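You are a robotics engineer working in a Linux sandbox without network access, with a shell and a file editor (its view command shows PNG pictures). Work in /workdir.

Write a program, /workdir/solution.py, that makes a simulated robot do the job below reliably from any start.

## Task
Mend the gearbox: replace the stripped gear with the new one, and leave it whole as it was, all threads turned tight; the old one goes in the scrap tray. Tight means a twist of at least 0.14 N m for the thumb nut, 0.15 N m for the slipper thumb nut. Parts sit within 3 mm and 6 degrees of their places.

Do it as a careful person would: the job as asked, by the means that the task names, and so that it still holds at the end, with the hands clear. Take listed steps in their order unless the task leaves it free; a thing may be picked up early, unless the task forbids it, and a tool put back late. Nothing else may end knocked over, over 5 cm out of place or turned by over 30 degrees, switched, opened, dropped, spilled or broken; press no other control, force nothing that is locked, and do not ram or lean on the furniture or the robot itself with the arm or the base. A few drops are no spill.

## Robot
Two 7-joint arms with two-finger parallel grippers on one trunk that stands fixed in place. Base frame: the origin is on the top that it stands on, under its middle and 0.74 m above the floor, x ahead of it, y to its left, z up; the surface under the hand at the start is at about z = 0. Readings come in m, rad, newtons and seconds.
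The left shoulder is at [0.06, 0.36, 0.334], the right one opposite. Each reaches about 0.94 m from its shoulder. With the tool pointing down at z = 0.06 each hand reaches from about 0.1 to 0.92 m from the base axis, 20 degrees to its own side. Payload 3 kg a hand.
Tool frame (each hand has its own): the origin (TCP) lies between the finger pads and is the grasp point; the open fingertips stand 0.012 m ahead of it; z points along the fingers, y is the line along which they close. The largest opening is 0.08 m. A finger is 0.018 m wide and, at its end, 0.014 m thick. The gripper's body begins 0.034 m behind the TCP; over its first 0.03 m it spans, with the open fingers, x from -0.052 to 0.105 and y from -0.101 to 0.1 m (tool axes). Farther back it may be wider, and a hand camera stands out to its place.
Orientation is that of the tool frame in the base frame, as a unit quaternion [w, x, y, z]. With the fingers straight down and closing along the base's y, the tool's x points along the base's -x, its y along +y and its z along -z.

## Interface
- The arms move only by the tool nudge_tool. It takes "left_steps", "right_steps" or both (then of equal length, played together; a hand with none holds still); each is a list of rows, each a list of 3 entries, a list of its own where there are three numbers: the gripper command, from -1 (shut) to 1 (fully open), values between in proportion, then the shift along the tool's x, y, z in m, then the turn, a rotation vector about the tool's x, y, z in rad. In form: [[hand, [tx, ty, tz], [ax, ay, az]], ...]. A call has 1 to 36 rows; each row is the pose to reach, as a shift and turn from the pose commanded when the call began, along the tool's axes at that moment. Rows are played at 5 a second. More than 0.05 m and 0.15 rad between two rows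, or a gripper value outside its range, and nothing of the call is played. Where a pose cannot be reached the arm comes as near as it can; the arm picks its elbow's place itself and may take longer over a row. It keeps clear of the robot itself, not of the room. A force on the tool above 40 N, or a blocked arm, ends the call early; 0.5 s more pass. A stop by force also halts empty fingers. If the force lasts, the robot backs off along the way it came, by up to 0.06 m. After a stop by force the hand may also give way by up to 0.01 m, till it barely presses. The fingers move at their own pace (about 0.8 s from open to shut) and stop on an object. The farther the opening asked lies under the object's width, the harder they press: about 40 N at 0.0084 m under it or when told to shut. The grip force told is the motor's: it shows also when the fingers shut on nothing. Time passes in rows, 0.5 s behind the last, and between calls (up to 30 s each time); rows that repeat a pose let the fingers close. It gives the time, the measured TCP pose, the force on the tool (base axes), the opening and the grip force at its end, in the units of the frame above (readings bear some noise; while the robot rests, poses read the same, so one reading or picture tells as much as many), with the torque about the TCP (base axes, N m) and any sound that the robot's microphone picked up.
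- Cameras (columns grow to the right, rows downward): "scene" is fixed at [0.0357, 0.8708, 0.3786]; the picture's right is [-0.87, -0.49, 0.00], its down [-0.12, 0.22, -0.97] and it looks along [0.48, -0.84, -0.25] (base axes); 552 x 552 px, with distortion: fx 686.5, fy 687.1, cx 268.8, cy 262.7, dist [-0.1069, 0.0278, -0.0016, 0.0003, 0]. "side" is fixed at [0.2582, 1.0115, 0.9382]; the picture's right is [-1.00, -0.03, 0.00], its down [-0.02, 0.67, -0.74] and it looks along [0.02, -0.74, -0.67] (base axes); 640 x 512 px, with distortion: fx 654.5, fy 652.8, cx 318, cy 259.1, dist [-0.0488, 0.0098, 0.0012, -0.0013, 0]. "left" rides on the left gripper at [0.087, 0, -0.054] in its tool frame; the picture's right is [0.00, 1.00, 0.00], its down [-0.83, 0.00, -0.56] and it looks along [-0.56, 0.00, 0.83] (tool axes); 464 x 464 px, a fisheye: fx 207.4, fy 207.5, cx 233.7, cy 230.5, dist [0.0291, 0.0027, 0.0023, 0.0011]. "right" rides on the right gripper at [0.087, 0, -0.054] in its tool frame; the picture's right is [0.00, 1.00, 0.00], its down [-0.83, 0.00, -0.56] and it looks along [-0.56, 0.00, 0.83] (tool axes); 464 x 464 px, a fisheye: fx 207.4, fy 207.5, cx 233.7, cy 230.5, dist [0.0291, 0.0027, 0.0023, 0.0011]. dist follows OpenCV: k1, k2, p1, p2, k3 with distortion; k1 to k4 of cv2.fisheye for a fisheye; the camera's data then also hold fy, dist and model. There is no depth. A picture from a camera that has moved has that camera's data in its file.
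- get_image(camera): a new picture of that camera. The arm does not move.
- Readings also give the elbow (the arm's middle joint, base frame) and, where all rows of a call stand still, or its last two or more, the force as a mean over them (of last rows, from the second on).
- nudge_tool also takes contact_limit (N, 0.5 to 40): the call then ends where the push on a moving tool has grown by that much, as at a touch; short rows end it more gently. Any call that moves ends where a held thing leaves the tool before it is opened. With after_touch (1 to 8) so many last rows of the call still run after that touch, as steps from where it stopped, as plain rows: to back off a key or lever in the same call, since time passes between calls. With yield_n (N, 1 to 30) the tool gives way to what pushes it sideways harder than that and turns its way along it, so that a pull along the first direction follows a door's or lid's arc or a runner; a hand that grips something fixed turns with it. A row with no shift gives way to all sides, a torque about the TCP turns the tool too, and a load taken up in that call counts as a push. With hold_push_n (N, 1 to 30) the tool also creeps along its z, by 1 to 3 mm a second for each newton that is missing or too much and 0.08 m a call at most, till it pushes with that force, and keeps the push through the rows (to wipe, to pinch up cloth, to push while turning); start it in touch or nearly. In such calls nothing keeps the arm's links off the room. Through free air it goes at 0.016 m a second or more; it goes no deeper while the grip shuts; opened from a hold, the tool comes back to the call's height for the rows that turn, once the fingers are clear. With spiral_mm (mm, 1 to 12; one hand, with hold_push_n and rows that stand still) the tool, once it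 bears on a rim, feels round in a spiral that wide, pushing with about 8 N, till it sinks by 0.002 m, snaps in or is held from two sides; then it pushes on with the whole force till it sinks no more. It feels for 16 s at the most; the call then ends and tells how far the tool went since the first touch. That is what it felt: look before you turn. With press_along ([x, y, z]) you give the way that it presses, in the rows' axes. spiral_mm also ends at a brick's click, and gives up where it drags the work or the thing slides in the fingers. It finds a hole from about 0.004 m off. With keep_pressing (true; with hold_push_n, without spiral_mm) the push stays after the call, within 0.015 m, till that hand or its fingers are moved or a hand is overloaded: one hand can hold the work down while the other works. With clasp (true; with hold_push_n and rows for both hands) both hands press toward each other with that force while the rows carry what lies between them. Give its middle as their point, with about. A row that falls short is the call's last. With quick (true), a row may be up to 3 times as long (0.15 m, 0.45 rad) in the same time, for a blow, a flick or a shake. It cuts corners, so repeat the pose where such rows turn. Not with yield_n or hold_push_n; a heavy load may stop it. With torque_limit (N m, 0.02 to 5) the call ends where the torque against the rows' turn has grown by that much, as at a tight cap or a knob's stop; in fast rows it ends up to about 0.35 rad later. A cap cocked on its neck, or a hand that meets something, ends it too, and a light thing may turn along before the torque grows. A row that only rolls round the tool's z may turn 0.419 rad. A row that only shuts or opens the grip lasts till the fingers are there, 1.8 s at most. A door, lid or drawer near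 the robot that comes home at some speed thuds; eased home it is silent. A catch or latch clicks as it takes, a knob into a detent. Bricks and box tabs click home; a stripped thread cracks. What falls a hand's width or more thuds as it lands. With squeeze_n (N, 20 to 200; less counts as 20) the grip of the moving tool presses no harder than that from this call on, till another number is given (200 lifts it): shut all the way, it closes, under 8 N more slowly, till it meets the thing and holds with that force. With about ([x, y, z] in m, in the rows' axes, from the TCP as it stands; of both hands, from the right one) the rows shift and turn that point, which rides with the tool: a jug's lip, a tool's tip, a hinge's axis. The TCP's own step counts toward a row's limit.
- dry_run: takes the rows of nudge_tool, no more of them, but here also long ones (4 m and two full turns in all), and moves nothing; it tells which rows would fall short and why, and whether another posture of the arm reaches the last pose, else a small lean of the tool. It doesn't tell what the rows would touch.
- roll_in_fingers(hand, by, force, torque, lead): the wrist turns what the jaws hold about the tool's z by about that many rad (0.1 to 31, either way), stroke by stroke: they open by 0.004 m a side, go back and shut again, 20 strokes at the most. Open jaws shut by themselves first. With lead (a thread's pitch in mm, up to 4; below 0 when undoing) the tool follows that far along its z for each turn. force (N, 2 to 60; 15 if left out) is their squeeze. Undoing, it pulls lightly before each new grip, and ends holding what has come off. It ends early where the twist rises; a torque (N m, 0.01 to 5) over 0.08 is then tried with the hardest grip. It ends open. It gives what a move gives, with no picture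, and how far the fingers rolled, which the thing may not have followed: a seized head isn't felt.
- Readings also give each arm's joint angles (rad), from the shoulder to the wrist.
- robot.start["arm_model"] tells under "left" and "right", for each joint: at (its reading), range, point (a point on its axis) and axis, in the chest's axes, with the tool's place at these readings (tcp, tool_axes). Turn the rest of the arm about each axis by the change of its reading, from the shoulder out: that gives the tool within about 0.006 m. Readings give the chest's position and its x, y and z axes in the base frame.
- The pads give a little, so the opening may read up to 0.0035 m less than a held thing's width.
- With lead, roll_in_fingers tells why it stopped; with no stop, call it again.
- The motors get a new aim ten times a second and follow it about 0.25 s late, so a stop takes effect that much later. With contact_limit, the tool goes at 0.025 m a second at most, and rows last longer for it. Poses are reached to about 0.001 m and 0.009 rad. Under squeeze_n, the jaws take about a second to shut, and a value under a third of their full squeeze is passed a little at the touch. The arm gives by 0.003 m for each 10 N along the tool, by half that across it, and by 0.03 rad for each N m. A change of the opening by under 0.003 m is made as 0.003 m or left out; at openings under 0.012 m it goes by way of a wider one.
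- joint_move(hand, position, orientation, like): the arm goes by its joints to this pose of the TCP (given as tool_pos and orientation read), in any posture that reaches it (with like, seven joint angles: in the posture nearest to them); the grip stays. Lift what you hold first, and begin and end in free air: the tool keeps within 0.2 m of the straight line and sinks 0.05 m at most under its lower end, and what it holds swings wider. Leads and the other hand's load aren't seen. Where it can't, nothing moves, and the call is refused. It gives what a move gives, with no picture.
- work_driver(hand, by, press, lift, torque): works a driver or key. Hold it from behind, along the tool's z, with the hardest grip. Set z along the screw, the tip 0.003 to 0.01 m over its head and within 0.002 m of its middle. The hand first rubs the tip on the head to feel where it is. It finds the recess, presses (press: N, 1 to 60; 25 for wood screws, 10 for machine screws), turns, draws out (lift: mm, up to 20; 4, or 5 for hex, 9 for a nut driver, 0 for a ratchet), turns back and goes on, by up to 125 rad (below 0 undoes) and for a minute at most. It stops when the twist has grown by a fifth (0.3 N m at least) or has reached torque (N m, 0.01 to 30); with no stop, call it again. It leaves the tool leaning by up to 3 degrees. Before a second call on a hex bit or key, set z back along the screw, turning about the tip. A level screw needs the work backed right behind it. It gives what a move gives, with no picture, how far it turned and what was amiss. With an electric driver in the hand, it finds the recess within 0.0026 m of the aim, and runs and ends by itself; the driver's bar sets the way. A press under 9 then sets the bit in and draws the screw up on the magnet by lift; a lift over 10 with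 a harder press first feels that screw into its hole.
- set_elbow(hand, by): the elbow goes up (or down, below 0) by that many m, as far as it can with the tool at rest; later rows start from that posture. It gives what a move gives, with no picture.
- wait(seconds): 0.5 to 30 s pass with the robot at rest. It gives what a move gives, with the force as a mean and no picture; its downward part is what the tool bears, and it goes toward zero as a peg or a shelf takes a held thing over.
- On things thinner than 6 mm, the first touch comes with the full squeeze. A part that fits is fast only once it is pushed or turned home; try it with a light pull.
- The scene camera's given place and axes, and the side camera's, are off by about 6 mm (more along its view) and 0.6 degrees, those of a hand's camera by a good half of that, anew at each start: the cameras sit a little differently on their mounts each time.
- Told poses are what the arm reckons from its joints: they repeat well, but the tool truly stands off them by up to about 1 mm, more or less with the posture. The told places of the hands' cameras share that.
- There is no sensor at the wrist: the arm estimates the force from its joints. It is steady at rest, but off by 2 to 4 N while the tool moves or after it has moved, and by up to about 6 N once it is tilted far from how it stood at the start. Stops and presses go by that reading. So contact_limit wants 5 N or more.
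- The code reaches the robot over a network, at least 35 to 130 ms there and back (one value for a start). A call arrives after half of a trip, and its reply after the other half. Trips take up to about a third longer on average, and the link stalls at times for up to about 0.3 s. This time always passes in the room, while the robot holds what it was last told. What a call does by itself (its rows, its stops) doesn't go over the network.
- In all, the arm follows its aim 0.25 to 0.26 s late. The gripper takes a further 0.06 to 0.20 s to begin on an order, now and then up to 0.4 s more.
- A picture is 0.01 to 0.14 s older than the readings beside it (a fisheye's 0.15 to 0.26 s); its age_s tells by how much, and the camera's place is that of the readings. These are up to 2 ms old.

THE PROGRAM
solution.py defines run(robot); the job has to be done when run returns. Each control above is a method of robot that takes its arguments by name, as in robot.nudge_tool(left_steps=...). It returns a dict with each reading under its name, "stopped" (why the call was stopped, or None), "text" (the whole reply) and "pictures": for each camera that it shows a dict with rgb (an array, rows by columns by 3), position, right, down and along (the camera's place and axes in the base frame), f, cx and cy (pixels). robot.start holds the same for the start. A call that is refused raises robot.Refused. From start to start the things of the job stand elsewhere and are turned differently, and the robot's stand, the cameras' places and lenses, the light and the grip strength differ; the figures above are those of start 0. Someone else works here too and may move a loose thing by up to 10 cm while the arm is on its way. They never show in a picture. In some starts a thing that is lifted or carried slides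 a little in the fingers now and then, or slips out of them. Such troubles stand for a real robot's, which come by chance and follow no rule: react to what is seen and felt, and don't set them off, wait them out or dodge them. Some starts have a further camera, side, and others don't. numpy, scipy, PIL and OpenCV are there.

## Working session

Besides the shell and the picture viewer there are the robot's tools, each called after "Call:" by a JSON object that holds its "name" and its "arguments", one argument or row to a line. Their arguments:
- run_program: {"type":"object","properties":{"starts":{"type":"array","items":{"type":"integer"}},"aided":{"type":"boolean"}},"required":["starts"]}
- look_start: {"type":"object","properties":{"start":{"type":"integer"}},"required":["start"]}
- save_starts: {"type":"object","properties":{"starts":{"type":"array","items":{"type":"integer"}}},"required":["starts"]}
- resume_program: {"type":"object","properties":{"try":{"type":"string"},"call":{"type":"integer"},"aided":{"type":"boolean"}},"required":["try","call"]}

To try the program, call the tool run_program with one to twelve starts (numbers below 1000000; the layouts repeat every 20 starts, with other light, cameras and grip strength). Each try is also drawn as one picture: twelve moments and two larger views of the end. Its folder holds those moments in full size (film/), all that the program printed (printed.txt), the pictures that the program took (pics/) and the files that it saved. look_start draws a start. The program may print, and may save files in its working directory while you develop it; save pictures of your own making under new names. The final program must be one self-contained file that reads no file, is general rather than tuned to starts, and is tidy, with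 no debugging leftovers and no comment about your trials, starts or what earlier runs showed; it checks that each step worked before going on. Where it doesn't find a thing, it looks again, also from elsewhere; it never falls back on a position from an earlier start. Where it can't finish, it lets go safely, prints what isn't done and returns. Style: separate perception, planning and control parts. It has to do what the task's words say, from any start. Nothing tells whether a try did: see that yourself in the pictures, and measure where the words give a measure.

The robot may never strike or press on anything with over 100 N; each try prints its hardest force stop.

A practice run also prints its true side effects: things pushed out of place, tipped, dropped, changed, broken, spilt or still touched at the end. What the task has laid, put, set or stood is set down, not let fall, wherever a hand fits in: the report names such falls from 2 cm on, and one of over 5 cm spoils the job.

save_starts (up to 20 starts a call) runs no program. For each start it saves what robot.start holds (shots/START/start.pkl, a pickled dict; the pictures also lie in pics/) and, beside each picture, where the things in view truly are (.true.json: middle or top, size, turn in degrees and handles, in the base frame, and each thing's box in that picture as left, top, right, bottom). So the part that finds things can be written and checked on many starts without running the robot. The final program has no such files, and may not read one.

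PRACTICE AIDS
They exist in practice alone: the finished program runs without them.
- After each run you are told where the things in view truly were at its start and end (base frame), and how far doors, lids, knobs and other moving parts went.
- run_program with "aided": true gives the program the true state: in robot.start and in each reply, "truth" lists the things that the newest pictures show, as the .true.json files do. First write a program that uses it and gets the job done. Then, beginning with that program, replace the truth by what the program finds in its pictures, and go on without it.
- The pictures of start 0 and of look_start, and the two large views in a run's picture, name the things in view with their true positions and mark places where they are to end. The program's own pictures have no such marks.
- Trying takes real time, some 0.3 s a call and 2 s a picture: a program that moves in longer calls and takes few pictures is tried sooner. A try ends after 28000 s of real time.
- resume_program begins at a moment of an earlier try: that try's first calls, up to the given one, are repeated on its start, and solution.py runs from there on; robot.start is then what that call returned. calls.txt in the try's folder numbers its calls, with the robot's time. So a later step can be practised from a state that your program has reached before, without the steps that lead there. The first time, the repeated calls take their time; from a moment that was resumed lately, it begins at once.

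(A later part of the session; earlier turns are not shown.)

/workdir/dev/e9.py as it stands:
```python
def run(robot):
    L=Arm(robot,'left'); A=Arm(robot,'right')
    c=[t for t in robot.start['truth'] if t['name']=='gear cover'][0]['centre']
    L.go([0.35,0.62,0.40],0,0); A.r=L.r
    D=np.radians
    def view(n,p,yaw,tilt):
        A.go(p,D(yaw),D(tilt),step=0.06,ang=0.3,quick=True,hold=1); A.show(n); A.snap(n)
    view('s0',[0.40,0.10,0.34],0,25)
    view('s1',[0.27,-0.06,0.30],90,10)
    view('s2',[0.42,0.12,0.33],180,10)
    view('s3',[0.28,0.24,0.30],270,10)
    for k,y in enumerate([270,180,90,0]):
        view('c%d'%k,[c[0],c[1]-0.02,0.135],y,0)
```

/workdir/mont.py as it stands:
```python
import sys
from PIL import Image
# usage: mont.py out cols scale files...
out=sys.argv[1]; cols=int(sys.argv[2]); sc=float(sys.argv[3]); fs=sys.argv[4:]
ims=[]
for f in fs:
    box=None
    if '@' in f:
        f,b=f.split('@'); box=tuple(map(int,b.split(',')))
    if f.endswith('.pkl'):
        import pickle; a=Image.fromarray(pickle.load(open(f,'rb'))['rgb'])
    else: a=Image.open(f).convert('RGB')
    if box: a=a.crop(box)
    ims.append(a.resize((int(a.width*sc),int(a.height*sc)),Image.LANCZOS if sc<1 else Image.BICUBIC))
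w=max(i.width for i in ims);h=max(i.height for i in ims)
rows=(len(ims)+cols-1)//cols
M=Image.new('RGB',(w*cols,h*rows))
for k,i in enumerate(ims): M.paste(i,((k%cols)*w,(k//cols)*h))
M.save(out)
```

Call:
{"name": "run_program", "arguments": {
  "starts": [1,3,4,5,7,8,11,12],
  "aided": true
}}

```text
start 1: the program ran to its end; ended at 18 s after 17 calls; force stops 0; side effects: none; picture: runs/013_start1/film.png
truly, at the start (base frame, m): differential gear middle [0.31, 0.294, 0.034], turned -90.0 degrees; new gear middle [0.17, 0.014, 0.009], turned -155.0 degrees; gear cover middle [0.31, 0.265, 0.037], turned -90.0 degrees; slipper spur gear middle [0.31, 0.231, 0.062], turned -90.0 degrees; pressure plate middle [0.31, 0.231, 0.071], turned -90.0 degrees; slipper spring middle [0.31, 0.231, 0.083], turned -90.0 degrees; thumb nut middle [0.31, 0.34, 0.055], turned -90.0 degrees; thumb nut middle [0.31, 0.19, 0.055], turned -90.0 degrees; slipper thumb nut middle [0.31, 0.231, 0.097], turned -90.0 degrees; scrap tray top [0.159, 0.178, 0.004], turned 112.0 degrees; gearbox leaflet middle [0.53, 0.287, 0.133], turned -86.0 degrees; red lead middle [0.425, -0.094, 0.003]; red plug middle [0.447, -0.17, 0.006], turned -179.0 degrees; black lead middle [0.335, -0.094, 0.003]; red plug middle [0.403, -0.17, 0.006], turned -179.0 degrees
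truly, at the end (base frame, m): differential gear middle [0.31, 0.294, 0.034], turned -90.0 degrees; new gear middle [0.17, 0.014, 0.009], turned -155.0 degrees; gear cover middle [0.31, 0.265, 0.037], turned -90.0 degrees; slipper spur gear middle [0.31, 0.231, 0.062], turned -90.0 degrees; pressure plate middle [0.31, 0.231, 0.071], turned -90.0 degrees; slipper spring middle [0.31, 0.231, 0.083], turned -90.0 degrees; thumb nut middle [0.31, 0.34, 0.055], turned -90.0 degrees; thumb nut middle [0.31, 0.19, 0.055], turned -90.0 degrees; slipper thumb nut middle [0.31, 0.231, 0.097], turned -90.0 degrees; scrap tray top [0.159, 0.178, 0.004], turned 112.0 degrees; scrap tray middle [0.159, 0.178, 0.011], turned 112.0 degrees; gearbox leaflet middle [0.53, 0.287, 0.133], turned -86.0 degrees; black lead middle [0.335, -0.094, 0.003]; white lead middle [0.245, -0.094, 0.003]; red lead middle [0.425, -0.094, 0.003]; black plug middle [0.313, -0.17, 0.006], turned -179.0 degrees

start 3: the program ran to its end; ended at 17 s after 17 calls; force stops 0; side effects: none; picture: runs/013_start3/film.png
truly, at the start (base frame, m): differential gear middle [0.31, 0.194, 0.034], turned -90.0 degrees; new gear middle [0.248, 0.193, 0.009], turned -81.0 degrees; gear cover middle [0.31, 0.165, 0.037], turned -90.0 degrees; inner slipper plate middle [0.31, 0.131, 0.053], turned -90.0 degrees; slipper spur gear middle [0.31, 0.131, 0.062], turned -90.0 degrees; pressure plate middle [0.31, 0.131, 0.071], turned -90.0 degrees; slipper spring middle [0.31, 0.131, 0.083], turned -90.0 degrees; thumb nut middle [0.31, 0.24, 0.055], turned -90.0 degrees; thumb nut middle [0.31, 0.09, 0.055], turned -90.0 degrees; slipper thumb nut middle [0.31, 0.131, 0.097], turned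 -90.0 degrees; scrap tray top [0.373, -0.002, 0.004], turned 39.0 degrees; gearbox leaflet middle [0.586, 0.159, 0.133], turned -90.0 degrees; scrap tray middle [0.373, -0.002, 0.011], turned 39.0 degrees; orange t-shirt middle [0.601, 0.59, 0.039], its own corners (two of the hem, then the upper outer ends) [[0.681, 0.586, 0.006], [0.606, 0.567, 0.005], [0.584, 0.689, 0.005], [0.662, 0.517, 0.007]], the middle of its top edge [0.511, 0.643, 0.005], 17% lying open; laundry tub middle [0.61, 0.6, 0.045], turned -90.0 degrees; red lead middle [0.425, -0.194, 0.003]
truly, at the end (base frame, m): differential gear middle [0.31, 0.194, 0.034], turned -90.0 degrees; new gear middle [0.248, 0.193, 0.009], turned -81.0 degrees; gear cover middle [0.31, 0.165, 0.037], turned -90.0 degrees; inner slipper plate middle [0.31, 0.131, 0.053], turned -90.0 degrees; slipper spur gear middle [0.31, 0.131, 0.062], turned -90.0 degrees; pressure plate middle [0.31, 0.131, 0.071], turned -90.0 degrees; slipper spring middle [0.31, 0.131, 0.083], turned -90.0 degrees; thumb nut middle [0.31, 0.24, 0.055], turned -90.0 degrees; thumb nut middle [0.31, 0.09, 0.055], turned -90.0 degrees; slipper thumb nut middle [0.31, 0.131, 0.097], turned -90.0 degrees; scrap tray top [0.373, -0.002, 0.004], turned 39.0 degrees; scrap tray middle [0.373, -0.002, 0.011], turned 39.0 degrees; gearbox leaflet middle [0.586, 0.159, 0.133], turned -90.0 degrees; black lead middle [0.335, -0.194, 0.003]; white lead middle [0.245, -0.194, 0.003]; red lead middle [0.425, -0.194, 0.003]

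start 4: the program ran to its end; ended at 18 s after 17 calls; force stops 0; side effects: none; picture: runs/013_start4/film.png
truly, at the start (base frame, m): differential gear middle [0.31, 0.194, 0.034], turned -90.0 degrees; new gear middle [0.334, -0.125, 0.009], turned -105.0 degrees; gear cover middle [0.31, 0.165, 0.037], turned -90.0 degrees; inner slipper plate middle [0.31, 0.131, 0.053], turned -90.0 degrees; slipper spur gear middle [0.31, 0.131, 0.062], turned -90.0 degrees; pressure plate middle [0.31, 0.131, 0.071], turned -90.0 degrees; slipper spring middle [0.31, 0.131, 0.083], turned -90.0 degrees; thumb nut middle [0.31, 0.24, 0.055], turned -90.0 degrees; thumb nut middle [0.31, 0.09, 0.055], turned -90.0 degrees; slipper thumb nut middle [0.31, 0.131, 0.097], turned -90.0 degrees; scrap tray top [0.156, 0.082, 0.004], turned -75.0 degrees; gearbox leaflet middle [0.494, 0.112, 0.133], turned -89.0 degrees; orange t-shirt middle [0.601, 0.59, 0.039], its own corners (two of the hem, then the upper outer ends) [[0.682, 0.585, 0.006], [0.606, 0.567, 0.005], [0.585, 0.688, 0.005], [0.662, 0.517, 0.007]], the middle of its top edge [0.511, 0.643, 0.005], 17% lying open; laundry tub middle [0.61, 0.6, 0.045], turned -90.0 degrees; red lead middle [0.425, -0.194, 0.003]
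truly, at the end (base frame, m): differential gear middle [0.31, 0.194, 0.034], turned -90.0 degrees; new gear middle [0.334, -0.125, 0.009], turned -105.0 degrees; gear cover middle [0.31, 0.165, 0.037], turned -90.0 degrees; inner slipper plate middle [0.31, 0.131, 0.053], turned -90.0 degrees; slipper spur gear middle [0.31, 0.131, 0.062], turned -90.0 degrees; pressure plate middle [0.31, 0.131, 0.071], turned -90.0 degrees; slipper spring middle [0.31, 0.131, 0.083], turned -90.0 degrees; thumb nut middle [0.31, 0.24, 0.055], turned -90.0 degrees; thumb nut middle [0.31, 0.09, 0.055], turned -90.0 degrees; slipper thumb nut middle [0.31, 0.131, 0.097], turned -90.0 degrees; scrap tray top [0.156, 0.082, 0.004], turned -75.0 degrees; gearbox leaflet middle [0.494, 0.112, 0.133], turned -89.0 degrees; scrap tray middle [0.156, 0.082, 0.011], turned -75.0 degrees; black lead middle [0.335, -0.194, 0.003]; white lead middle [0.245, -0.194, 0.003]; red lead middle [0.425, -0.194, 0.003]

start 5: the program ran to its end; ended at 18 s after 17 calls; force stops 0; side effects: none; picture: runs/013_start5/film.png
truly, at the start (base frame, m): differential gear middle [0.31, 0.194, 0.034], turned -90.0 degrees; new gear middle [0.153, -0.083, 0.009], turned 113.0 degrees; gear cover middle [0.31, 0.165, 0.037], turned -90.0 degrees; slipper spur gear middle [0.31, 0.131, 0.062], turned -90.0 degrees; pressure plate middle [0.31, 0.131, 0.071], turned -90.0 degrees; slipper spring middle [0.31, 0.131, 0.083], turned -90.0 degrees; thumb nut middle [0.31, 0.24, 0.055], turned -90.0 degrees; thumb nut middle [0.31, 0.09, 0.055], turned -90.0 degrees; slipper thumb nut middle [0.31, 0.131, 0.097], turned -90.0 degrees; scrap tray top [0.164, 0.103, 0.004], turned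 -21.0 degrees; gearbox leaflet middle [0.546, 0.109, 0.133], turned -90.0 degrees; orange t-shirt middle [0.601, 0.59, 0.039], its own corners (two of the hem, then the upper outer ends) [[0.681, 0.586, 0.006], [0.606, 0.567, 0.005], [0.584, 0.689, 0.005], [0.662, 0.517, 0.007]], the middle of its top edge [0.511, 0.643, 0.005], 17% lying open; laundry tub middle [0.61, 0.6, 0.045], turned -90.0 degrees; red lead middle [0.425, -0.194, 0.003]
truly, at the end (base frame, m): differential gear middle [0.31, 0.194, 0.034], turned -90.0 degrees; new gear middle [0.153, -0.083, 0.009], turned 113.0 degrees; gear cover middle [0.31, 0.165, 0.037], turned -90.0 degrees; slipper spur gear middle [0.31, 0.131, 0.062], turned -90.0 degrees; pressure plate middle [0.31, 0.131, 0.071], turned -90.0 degrees; slipper spring middle [0.31, 0.131, 0.083], turned -90.0 degrees; thumb nut middle [0.31, 0.24, 0.055], turned -90.0 degrees; thumb nut middle [0.31, 0.09, 0.055], turned -90.0 degrees; slipper thumb nut middle [0.31, 0.131, 0.097], turned -90.0 degrees; scrap tray top [0.164, 0.103, 0.004], turned -21.0 degrees; scrap tray middle [0.164, 0.103, 0.011], turned -21.0 degrees; gearbox leaflet middle [0.546, 0.109, 0.133], turned -90.0 degrees; black lead middle [0.335, -0.194, 0.003]; white lead middle [0.245, -0.194, 0.003]; red lead middle [0.425, -0.194, 0.003]; black plug middle [0.313, -0.27, 0.006], turned -179.0 degrees

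start 7: the program ran to its end; ended at 19 s after 17 calls; force stops 0; side effects: none; picture: runs/013_start7/film.png
truly, at the start (base frame, m): differential gear middle [0.31, 0.244, 0.034], turned -90.0 degrees; new gear middle [0.291, -0.124, 0.009], turned -76.0 degrees; gear cover middle [0.31, 0.215, 0.037], turned -90.0 degrees; inner slipper plate middle [0.31, 0.181, 0.053], turned -90.0 degrees; slipper spur gear middle [0.31, 0.181, 0.062], turned -90.0 degrees; pressure plate middle [0.31, 0.181, 0.071], turned -90.0 degrees; slipper spring middle [0.31, 0.181, 0.083], turned -90.0 degrees; thumb nut middle [0.31, 0.29, 0.055], turned -90.0 degrees; thumb nut middle [0.31, 0.14, 0.055], turned -90.0 degrees; slipper thumb nut middle [0.31, 0.181, 0.097], turned -90.0 degrees; scrap tray top [0.301, 0.0, 0.004], turned -25.0 degrees; orange t-shirt middle [0.601, 0.64, 0.039], its own corners (two of the hem, then the upper outer ends) [[0.681, 0.636, 0.006], [0.606, 0.617, 0.005], [0.584, 0.739, 0.005], [0.662, 0.567, 0.007]], the middle of its top edge [0.511, 0.693, 0.005], 17% lying open; laundry tub middle [0.61, 0.65, 0.045], turned -90.0 degrees; gearbox leaflet middle [0.609, 0.267, 0.133], turned -91.0 degrees; red lead middle [0.425, -0.144, 0.003]
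truly, at the end (base frame, m): differential gear middle [0.31, 0.244, 0.034], turned -90.0 degrees; new gear middle [0.291, -0.124, 0.009], turned -76.0 degrees; gear cover middle [0.31, 0.215, 0.037], turned -90.0 degrees; inner slipper plate middle [0.31, 0.181, 0.053], turned -90.0 degrees; slipper spur gear middle [0.31, 0.181, 0.062], turned -90.0 degrees; pressure plate middle [0.31, 0.181, 0.071], turned -90.0 degrees; slipper spring middle [0.31, 0.181, 0.083], turned -90.0 degrees; thumb nut middle [0.31, 0.29, 0.055], turned -90.0 degrees; thumb nut middle [0.31, 0.14, 0.055], turned -90.0 degrees; slipper thumb nut middle [0.31, 0.181, 0.097], turned -90.0 degrees; scrap tray top [0.301, 0.0, 0.004], turned -25.0 degrees; scrap tray middle [0.301, 0.0, 0.011], turned -25.0 degrees; gearbox leaflet middle [0.609, 0.267, 0.133], turned -91.0 degrees; black lead middle [0.335, -0.144, 0.003]; white lead middle [0.245, -0.144, 0.003]; red lead middle [0.425, -0.144, 0.003]

start 8: the program ran to its end; ended at 18 s after 17 calls; force stops 0; side effects: none; picture: runs/013_start8/film.png
truly, at the start (base frame, m): differential gear middle [0.26, 0.244, 0.034], turned -90.0 degrees; new gear middle [0.089, 0.166, 0.009], turned -137.0 degrees; gear cover middle [0.26, 0.215, 0.037], turned -90.0 degrees; slipper spur gear middle [0.26, 0.181, 0.062], turned -90.0 degrees; pressure plate middle [0.26, 0.181, 0.071], turned -90.0 degrees; slipper spring middle [0.26, 0.181, 0.083], turned -90.0 degrees; thumb nut middle [0.26, 0.29, 0.055], turned -90.0 degrees; thumb nut middle [0.26, 0.14, 0.055], turned -90.0 degrees; slipper thumb nut middle [0.26, 0.181, 0.097], turned -90.0 degrees; scrap tray top [0.239, -0.023, 0.004], turned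 41.0 degrees; gearbox leaflet middle [0.502, 0.165, 0.133], turned -75.0 degrees; orange t-shirt middle [0.551, 0.64, 0.039], its own corners (two of the hem, then the upper outer ends) [[0.631, 0.636, 0.006], [0.556, 0.617, 0.005], [0.534, 0.739, 0.005], [0.612, 0.567, 0.007]], the middle of its top edge [0.461, 0.693, 0.005], 17% lying open; laundry tub middle [0.56, 0.65, 0.045], turned -90.0 degrees; red lead middle [0.375, -0.144, 0.003]
truly, at the end (base frame, m): differential gear middle [0.26, 0.244, 0.034], turned -90.0 degrees; new gear middle [0.089, 0.166, 0.009], turned -137.0 degrees; gear cover middle [0.26, 0.215, 0.037], turned -90.0 degrees; slipper spur gear middle [0.26, 0.181, 0.062], turned -90.0 degrees; pressure plate middle [0.26, 0.181, 0.071], turned -90.0 degrees; slipper spring middle [0.26, 0.181, 0.083], turned -90.0 degrees; thumb nut middle [0.26, 0.29, 0.055], turned -90.0 degrees; thumb nut middle [0.26, 0.14, 0.055], turned -90.0 degrees; slipper thumb nut middle [0.26, 0.181, 0.097], turned -90.0 degrees; scrap tray top [0.239, -0.023, 0.004], turned 41.0 degrees; gearbox leaflet middle [0.502, 0.165, 0.133], turned -75.0 degrees; scrap tray middle [0.239, -0.023, 0.011], turned 41.0 degrees; black lead middle [0.285, -0.144, 0.003]; white lead middle [0.195, -0.144, 0.003]; red lead middle [0.375, -0.144, 0.003]; orange t-shirt middle [0.551, 0.64, 0.039], its own corners (two of the hem, then the upper outer ends) [[0.631, 0.636, 0.006], [0.556, 0.617, 0.005], [0.534, 0.739, 0.005], [0.612, 0.567, 0.007]], the middle of its top edge [0.461, 0.693, 0.005], 17% lying open

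start 11: the program ran to its end; ended at 17 s after 17 calls; force stops 0; side effects: none; picture: runs/013_start11/film.png
truly, at the start (base frame, m): differential gear middle [0.31, 0.194, 0.034], turned -90.0 degrees; new gear middle [0.424, 0.211, 0.009], turned 83.0 degrees; gear cover middle [0.31, 0.165, 0.037], turned -90.0 degrees; slipper spur gear middle [0.31, 0.131, 0.062], turned -90.0 degrees; pressure plate middle [0.31, 0.131, 0.071], turned -90.0 degrees; slipper spring middle [0.31, 0.131, 0.083], turned -90.0 degrees; thumb nut middle [0.31, 0.24, 0.055], turned -90.0 degrees; thumb nut middle [0.31, 0.09, 0.055], turned -90.0 degrees; slipper thumb nut middle [0.31, 0.131, 0.097], turned -90.0 degrees; scrap tray top [0.403, -0.061, 0.004], turned 172.0 degrees; gearbox leaflet middle [0.595, 0.132, 0.133], turned -93.0 degrees; scrap tray middle [0.403, -0.061, 0.011], turned 172.0 degrees; orange t-shirt middle [0.601, 0.59, 0.039], its own corners (two of the hem, then the upper outer ends) [[0.681, 0.586, 0.006], [0.606, 0.567, 0.005], [0.584, 0.689, 0.005], [0.662, 0.517, 0.007]], the middle of its top edge [0.511, 0.643, 0.005], 17% lying open; red lead middle [0.425, -0.194, 0.003]; laundry tub middle [0.61, 0.6, 0.045], turned -90.0 degrees; black lead middle [0.335, -0.194, 0.003]
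truly, at the end (base frame, m): differential gear middle [0.31, 0.194, 0.034], turned -90.0 degrees; new gear middle [0.424, 0.211, 0.009], turned 83.0 degrees; gear cover middle [0.31, 0.165, 0.037], turned -90.0 degrees; slipper spur gear middle [0.31, 0.131, 0.062], turned -90.0 degrees; pressure plate middle [0.31, 0.131, 0.071], turned -90.0 degrees; slipper spring middle [0.31, 0.131, 0.083], turned -90.0 degrees; thumb nut middle [0.31, 0.24, 0.055], turned -90.0 degrees; thumb nut middle [0.31, 0.09, 0.055], turned -90.0 degrees; slipper thumb nut middle [0.31, 0.131, 0.097], turned -90.0 degrees; scrap tray top [0.403, -0.061, 0.004], turned 172.0 degrees; scrap tray middle [0.403, -0.061, 0.011], turned 172.0 degrees; gearbox leaflet middle [0.595, 0.132, 0.133], turned -93.0 degrees; black lead middle [0.335, -0.194, 0.003]; white lead middle [0.245, -0.194, 0.003]; red lead middle [0.425, -0.194, 0.003]; black plug middle [0.313, -0.27, 0.006], turned -179.0 degrees

start 12: the program ran to its end; ended at 19 s after 17 calls; force stops 0; side effects: none; picture: runs/013_start12/film.png
truly, at the start (base frame, m): differential gear middle [0.31, 0.194, 0.034], turned -90.0 degrees; new gear middle [0.234, 0.068, 0.009], turned 153.0 degrees; gear cover middle [0.31, 0.165, 0.037], turned -90.0 degrees; slipper spur gear middle [0.31, 0.131, 0.062], turned -90.0 degrees; pressure plate middle [0.31, 0.131, 0.071], turned -90.0 degrees; slipper spring middle [0.31, 0.131, 0.083], turned -90.0 degrees; thumb nut middle [0.31, 0.24, 0.055], turned -90.0 degrees; thumb nut middle [0.31, 0.09, 0.055], turned -90.0 degrees; slipper thumb nut middle [0.31, 0.131, 0.097], turned -90.0 degrees; scrap tray top [0.431, 0.205, 0.004], turned 103.0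 degrees; orange t-shirt middle [0.601, 0.59, 0.039], its own corners (two of the hem, then the upper outer ends) [[0.681, 0.586, 0.006], [0.606, 0.567, 0.005], [0.584, 0.689, 0.005], [0.662, 0.517, 0.007]], the middle of its top edge [0.511, 0.643, 0.005], 17% lying open; gearbox leaflet middle [0.604, 0.115, 0.133], turned -93.0 degrees; laundry tub middle [0.61, 0.6, 0.045], turned -90.0 degrees; scrap tray middle [0.431, 0.205, 0.011], turned 103.0 degrees
truly, at the end (base frame, m): differential gear middle [0.31, 0.194, 0.034], turned -90.0 degrees; new gear middle [0.234, 0.068, 0.009], turned 153.0 degrees; gear cover middle [0.31, 0.165, 0.037], turned -90.0 degrees; slipper spur gear middle [0.31, 0.131, 0.062], turned -90.0 degrees; pressure plate middle [0.31, 0.131, 0.071], turned -90.0 degrees; slipper spring middle [0.31, 0.131, 0.083], turned -90.0 degrees; thumb nut middle [0.31, 0.24, 0.055], turned -90.0 degrees; thumb nut middle [0.31, 0.09, 0.055], turned -90.0 degrees; slipper thumb nut middle [0.31, 0.131, 0.097], turned -90.0 degrees; scrap tray top [0.431, 0.205, 0.004], turned 103.0 degrees; scrap tray middle [0.431, 0.205, 0.011], turned 103.0 degrees; gearbox leaflet middle [0.604, 0.115, 0.133], turned -93.0 degrees; black lead middle [0.335, -0.194, 0.003]; white lead middle [0.245, -0.194, 0.003]; red lead middle [0.425, -0.194, 0.003]; black plug middle [0.313, -0.27, 0.006], turned -179.0 degrees
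```

```bash
cd /workdir; ls runs; cut -c1-150 runs/*_start4/log.txt; ls -l --time-style=full-iso runs/*/log.txt | tail -8 | awk '{print $7,$9}'
```

```text
002_start0
003_start0
004_start0
005_start0
006_start0
007_start0
008_start0
009_start0
010_start0
011_start0
012_start0
013_start1
013_start11
013_start12
013_start3
013_start4
013_start5
013_start7
013_start8
s0 t 3.2 real 5 p [0.3995, 0.1003, 0.3404] yaw -0.0 F [0.5, -0.1, -0.4] Tz 0.0 op 0.0799 gr 0.1 j7 0.787  
s1 t 5.3 real 10 p [0.2703, -0.0611, 0.3002] yaw 89.9 F [-1.2, 0.5, -1.4] Tz 0.0 op 0.0799 gr 0.1 j7 -0.618  
s2 t 7.4 real 17 p [0.4202, 0.1209, 0.3303] yaw 180.2 F [0.2, 1.5, -1.6] Tz -0.17 op 0.0799 gr 0.1 j7 -2.072  
s3 t 9.5 real 22 p [0.2798, 0.2409, 0.3011] yaw 270.1 F [1.1, 1.7, -0.5] Tz 0.1 op 0.0799 gr 0.2 j7 -3.485  
c0 t 11.2 real 27 p [0.3097, 0.1446, 0.135] yaw 269.8 F [-0.2, 2.3, 1.2] Tz 0.05 op 0.0799 gr 0.0 j7 -3.471  
c1 t 13.3 real 33 p [0.3105, 0.145, 0.1346] yaw 179.9 F [-0.1, -0.1, -1.3] Tz 0.05 op 0.0799 gr 0.0 j7 -2.0  
c2 t 15.4 real 38 p [0.31, 0.1447, 0.1354] yaw 89.8 F [0.0, 2.6, -0.1] Tz -0.06 op 0.0799 gr 0.1 j7 -0.524  
c3 t 17.5 real 44 p [0.3104, 0.1452, 0.1345] yaw 0.0 F [-0.5, 1.8, 0.0] Tz -0.11 op 0.0799 gr 0.1 j7 0.92  
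11:51:33.117241031 runs/013_start1/log.txt
11:52:39.884457409 runs/013_start11/log.txt
11:51:35.999688794 runs/013_start12/log.txt
11:51:28.449344106 runs/013_start3/log.txt
11:52:36.160030881 runs/013_start4/log.txt
11:51:24.955610657 runs/013_start5/log.txt
11:52:31.403610657 runs/013_start7/log.txt
11:52:33.775610657 runs/013_start8/log.txt
```

```bash
cd /workdir; python3 mont.py t1.png 6 0.7 $(for s in 4 7 8; do for n in s0 s1 s2 s3 c1 c3; do echo runs/013_start$s/$n.pkl; done; done)
```

```text
(no output)
```

View /workdir/t1.png

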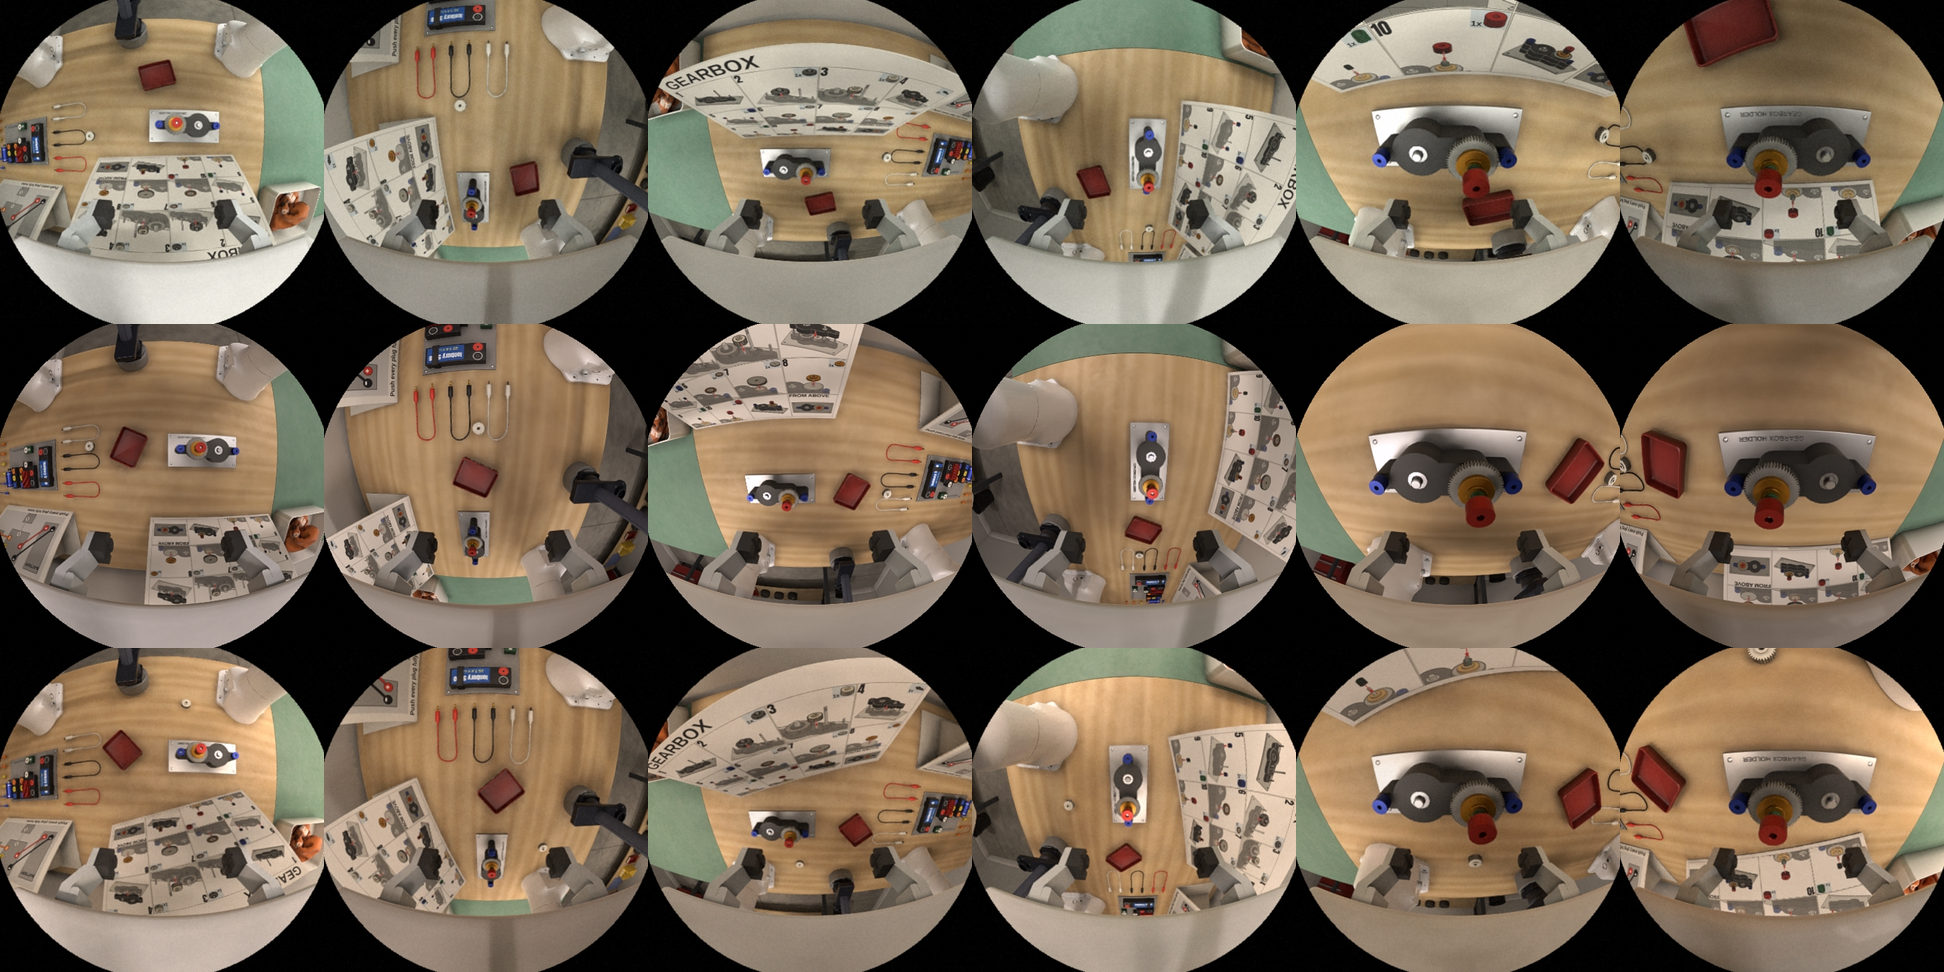

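```bash
cd /workdir; ls; cat dev/base.py; cat dev/camutil.py; cat mont.py
```

```text
dev
lay.py
m_scene.png
m_side.png
mont.py
pics
runs
shots
solution.py
start0
t1.png
t2.png
import numpy as np, cv2, pickle, time, os
from scipy.spatial.transform import Rotation as Rot
LOG=open('log.txt','w'); T0=time.time()
def log(*a):
    print(*a,file=LOG,flush=True)
def quatR(q):
    return Rot.from_quat([q[1],q[2],q[3],q[0]]).as_matrix()
def downR(yaw,tilt=0):
    return Rot.from_euler('z',yaw).as_matrix()@np.diag([-1.,1,-1])@Rot.from_euler('y',tilt).as_matrix()
def G(w): return float(np.clip(w/0.04-1,-1,1))
PI=np.pi
class Arm:
    def __init__(s,robot,hand):
        s.robot=robot; s.hand=hand; s.r=robot.start
        s.g=G(s.r[hand+'_opening']) if s.r[hand+'_grasp_force']<5 else -1
    @property
    def p(s): return np.array(s.r[s.hand+'_tool_pos'],float)
    @property
    def R(s): return quatR(s.r[s.hand+'_orientation'])
    @property
    def yaw(s):
        y=s.R[:,1]; a=np.arctan2(-y[0],y[1]); p=s.p; j=s.r[s.hand+'_joint angles'][6]
        guess=np.arctan2(p[1]+0.36,p[0]-0.06)-j if s.hand=='right' else np.arctan2(p[1]-0.36,p[0]-0.06)+j
        return a+2*PI*np.round((guess-a)/2/PI)
    @property
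    def tilt(s):
        M=downR(s.yaw).T@s.R; return np.arctan2(M[0,2],M[2,2])
    def play(s,poses,**kw):
        p0,R0=s.p,s.R
        rows=[];prev=np.zeros(3)
        for g,p,R in poses:
            rv=Rot.from_matrix(R0.T@R).as_rotvec()
            rows.append([g,[float(v) for v in R0.T@(p-p0)],[float(v) for v in rv]])
        s.r=s.robot.nudge_tool(**{s.hand+'_steps':rows},**kw); s.g=poses[-1][0]
        return s.r
    def go(s,p=None,yaw=None,tilt=None,g=None,step=0.04,ang=0.14,hold=0,**kw):
        keep=yaw is None and tilt is None
        p=s.p if p is None else np.array(p,float)
        yaw=s.yaw if yaw is None else yaw; tilt=0 if tilt is None else tilt
        if g is not None: s.g=g
        while True:
            p0,y0,t0=s.p,s.yaw,s.tilt
            n=max(1,int(np.ceil(max(np.linalg.norm(p-p0)/step,0 if keep else np.hypot(yaw-y0,tilt-t0)/ang))))
            m=min(n,21)
            poses=[(s.g,p0+(p-p0)*i/n,s.R if keep else downR(y0+(yaw-y0)*i/n,t0+(tilt-t0)*i/n)) for i in range(1,m+1)]
            if m==n: poses+=[poses[-1]]*hold
            s.play(poses,**kw)
            if s.r['stopped'] or m==n: return s.r
    def up(s,z,**k): return s.go([s.p[0],s.p[1],z],**k)
    def twist(s,by,pitch=0,g=None,rate=0.41,pre=0,**kw):
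        n=int(np.ceil(abs(by)/rate)); 
        if g is not None: s.g=g
        rows=[[s.g,[0,0,0],[0,0,0]]]*pre+[[s.g,[0,0,pitch*by*i/n/2/PI],[0,0,by*i/n]] for i in range(1,n+1)]
        s.r=s.robot.nudge_tool(**{s.hand+'_steps':rows},**kw); return s.r
    def show(s,tag=''):
        r=s.r;h=s.hand
        extra={k:v for k,v in r.items() if not k.startswith(('left','right','chest','stops')) and k not in('text','time','truth','pictures','stopped')}
        log(tag,'t',r['time'],'real',round(time.time()-T0),'p',r[h+'_tool_pos'],'yaw',round(np.degrees(s.yaw),1),'F',r[h+'_contact_force'],'Tz',r[h+'_wrist_torque'][2],'op',r[h+'_opening'],'gr',r[h+'_grasp_force'],'j7',r[h+'_joint angles'][6],r['stopped'] or '',extra or '')
    def snap(s,name,cam=None):
        cam=cam or s.hand
        r=s.robot.get_image(camera=cam)
        pic=dict(r['pictures'][cam]); pic['tool_pos']=s.r[s.hand+'_tool_pos']; pic['tool_q']=s.r[s.hand+'_orientation']; pic['opening']=s.r[s.hand+'_opening']; pic['truth']=r.get('truth')
        pickle.dump(pic,open(name+'.pkl','wb'))
        return r
def truth(r,*names):
    for t in r.get('truth') or []:
        if any(n in t['name'] for n in names) and 'leaf' not in t['name']: log('     T',t['name'],t.get('centre'),t.get('size'),t.get('yaw'),t.get('tilt'),t.get('foot_top_z'),{k:v for k,v in t.items() if k not in('name','centre','size','yaw','tilt','foot_top_z','box')})
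def roll_rows(g,a0,a1,z0,z1,rate=0.41):
    n=max(1,int(np.ceil(abs(a1-a0)/rate)))
    return [[g,[0,0,z0+(z1-z0)*i/n],[0,0,a0+(a1-a0)*i/n]] for i in range(1,n+1)]
def send(A,rows,**kw):
    A.r=A.robot.nudge_tool(**{A.hand+'_steps':rows},**kw); A.g=rows[-1][0]; return A.r
def spiral(A,mm=3,push=10,rows=10,**kw):
    d=[float(v) for v in A.R.T@[0,0,-1]]
    return send(A,[[A.g,[0,0,0],[0,0,0]]]*rows,hold_push_n=push,spiral_mm=mm,press_along=d,**kw)
import numpy as np, cv2, pickle
from scipy.spatial.transform import Rotation as Rot
def quatR(q): return Rot.from_quat([q[1],q[2],q[3],q[0]]).as_matrix()
def proj(pic,P):
    P=np.asarray(P,float); R=np.array([pic['right'],pic['down'],pic['along']]); X=(P-pic['position'])@R.T
    d=pic['dist']
    if pic['model']=='fisheye':
        r=np.hypot(X[...,0],X[...,1]); th=np.arctan2(r,X[...,2]); td=th*(1+d[0]*th**2+d[1]*th**4+d[2]*th**6+d[3]*th**8)
        s=td/np.maximum(r,1e-12); x=X[...,0]*s;y=X[...,1]*s
    else:
        a=X[...,0]/X[...,2];b=X[...,1]/X[...,2];r2=a*a+b*b;k=1+d[0]*r2+d[1]*r2**2+d[4]*r2**3
        x=a*k+2*d[2]*a*b+d[3]*(r2+2*a*a);y=b*k+d[2]*(r2+2*b*b)+2*d[3]*a*b
    return np.stack([pic['f']*x+pic['cx'],pic['fy']*y+pic['cy']],-1)
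def rect(pic,o,u,v,ur,vr,res,grid=0.01):
    us=np.arange(ur[0],ur[1],res);vs=np.arange(vr[0],vr[1],res)
    P=np.array(o)+us[None,:,None]*np.array(u)+vs[:,None,None]*np.array(v)
    uv=proj(pic,P).astype(np.float32)
    im=cv2.remap(pic['rgb'],uv[...,0],uv[...,1],cv2.INTER_CUBIC)
    if grid:
        ov=im.copy()
        for k in range(int(np.ceil(ur[0]/grid)),int(ur[1]/grid)+1):
            x=int(round((k*grid-ur[0])/res)); cv2.line(ov,(x,0),(x,len(vs)),(0,255,255),1); cv2.putText(im,str(round(k*grid*1000)),(x+1,12),0,0.35,(255,255,0),1); cv2.putText(ov,str(round(k*grid*1000)),(x+1,12),0,0.35,(255,255,0),1)
        for k in range(int(np.ceil(vr[0]/grid)),int(vr[1]/grid)+1):
            y=int(round((k*grid-vr[0])/res)); cv2.line(ov,(0,y),(len(us),y),(0,255,255),1); cv2.putText(im,str(round(k*grid*1000)),(1,y-1),0,0.35,(255,255,0),1); cv2.putText(ov,str(round(k*grid*1000)),(1,y-1),0,0.35,(255,255,0),1)
        im=cv2.addWeighted(im,0.75,ov,0.25,0)
    return im
def save(n,*ims):
    h=max(i.shape[0] for i in ims)
    cv2.imwrite(n,np.hstack([np.pad(i,((0,h-i.shape[0]),(0,4),(0,0))) for i in ims])[...,::-1])
import sys
from PIL import Image
# usage: mont.py out cols scale files...
out=sys.argv[1]; cols=int(sys.argv[2]); sc=float(sys.argv[3]); fs=sys.argv[4:]
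ims=[]
for f in fs:
    box=None
    if '@' in f:
        f,b=f.split('@'); box=tuple(map(int,b.split(',')))
    if f.endswith('.pkl'):
        import pickle; a=Image.fromarray(pickle.load(open(f,'rb'))['rgb'])
    else: a=Image.open(f).convert('RGB')
    if box: a=a.crop(box)
    ims.append(a.resize((int(a.width*sc),int(a.height*sc)),Image.LANCZOS if sc<1 else Image.BICUBIC))
w=max(i.width for i in ims);h=max(i.height for i in ims)
rows=(len(ims)+cols-1)//cols
M=Image.new('RGB',(w*cols,h*rows))
for k,i in enumerate(ims): M.paste(i,((k%cols)*w,(k//cols)*h))
M.save(out)
```

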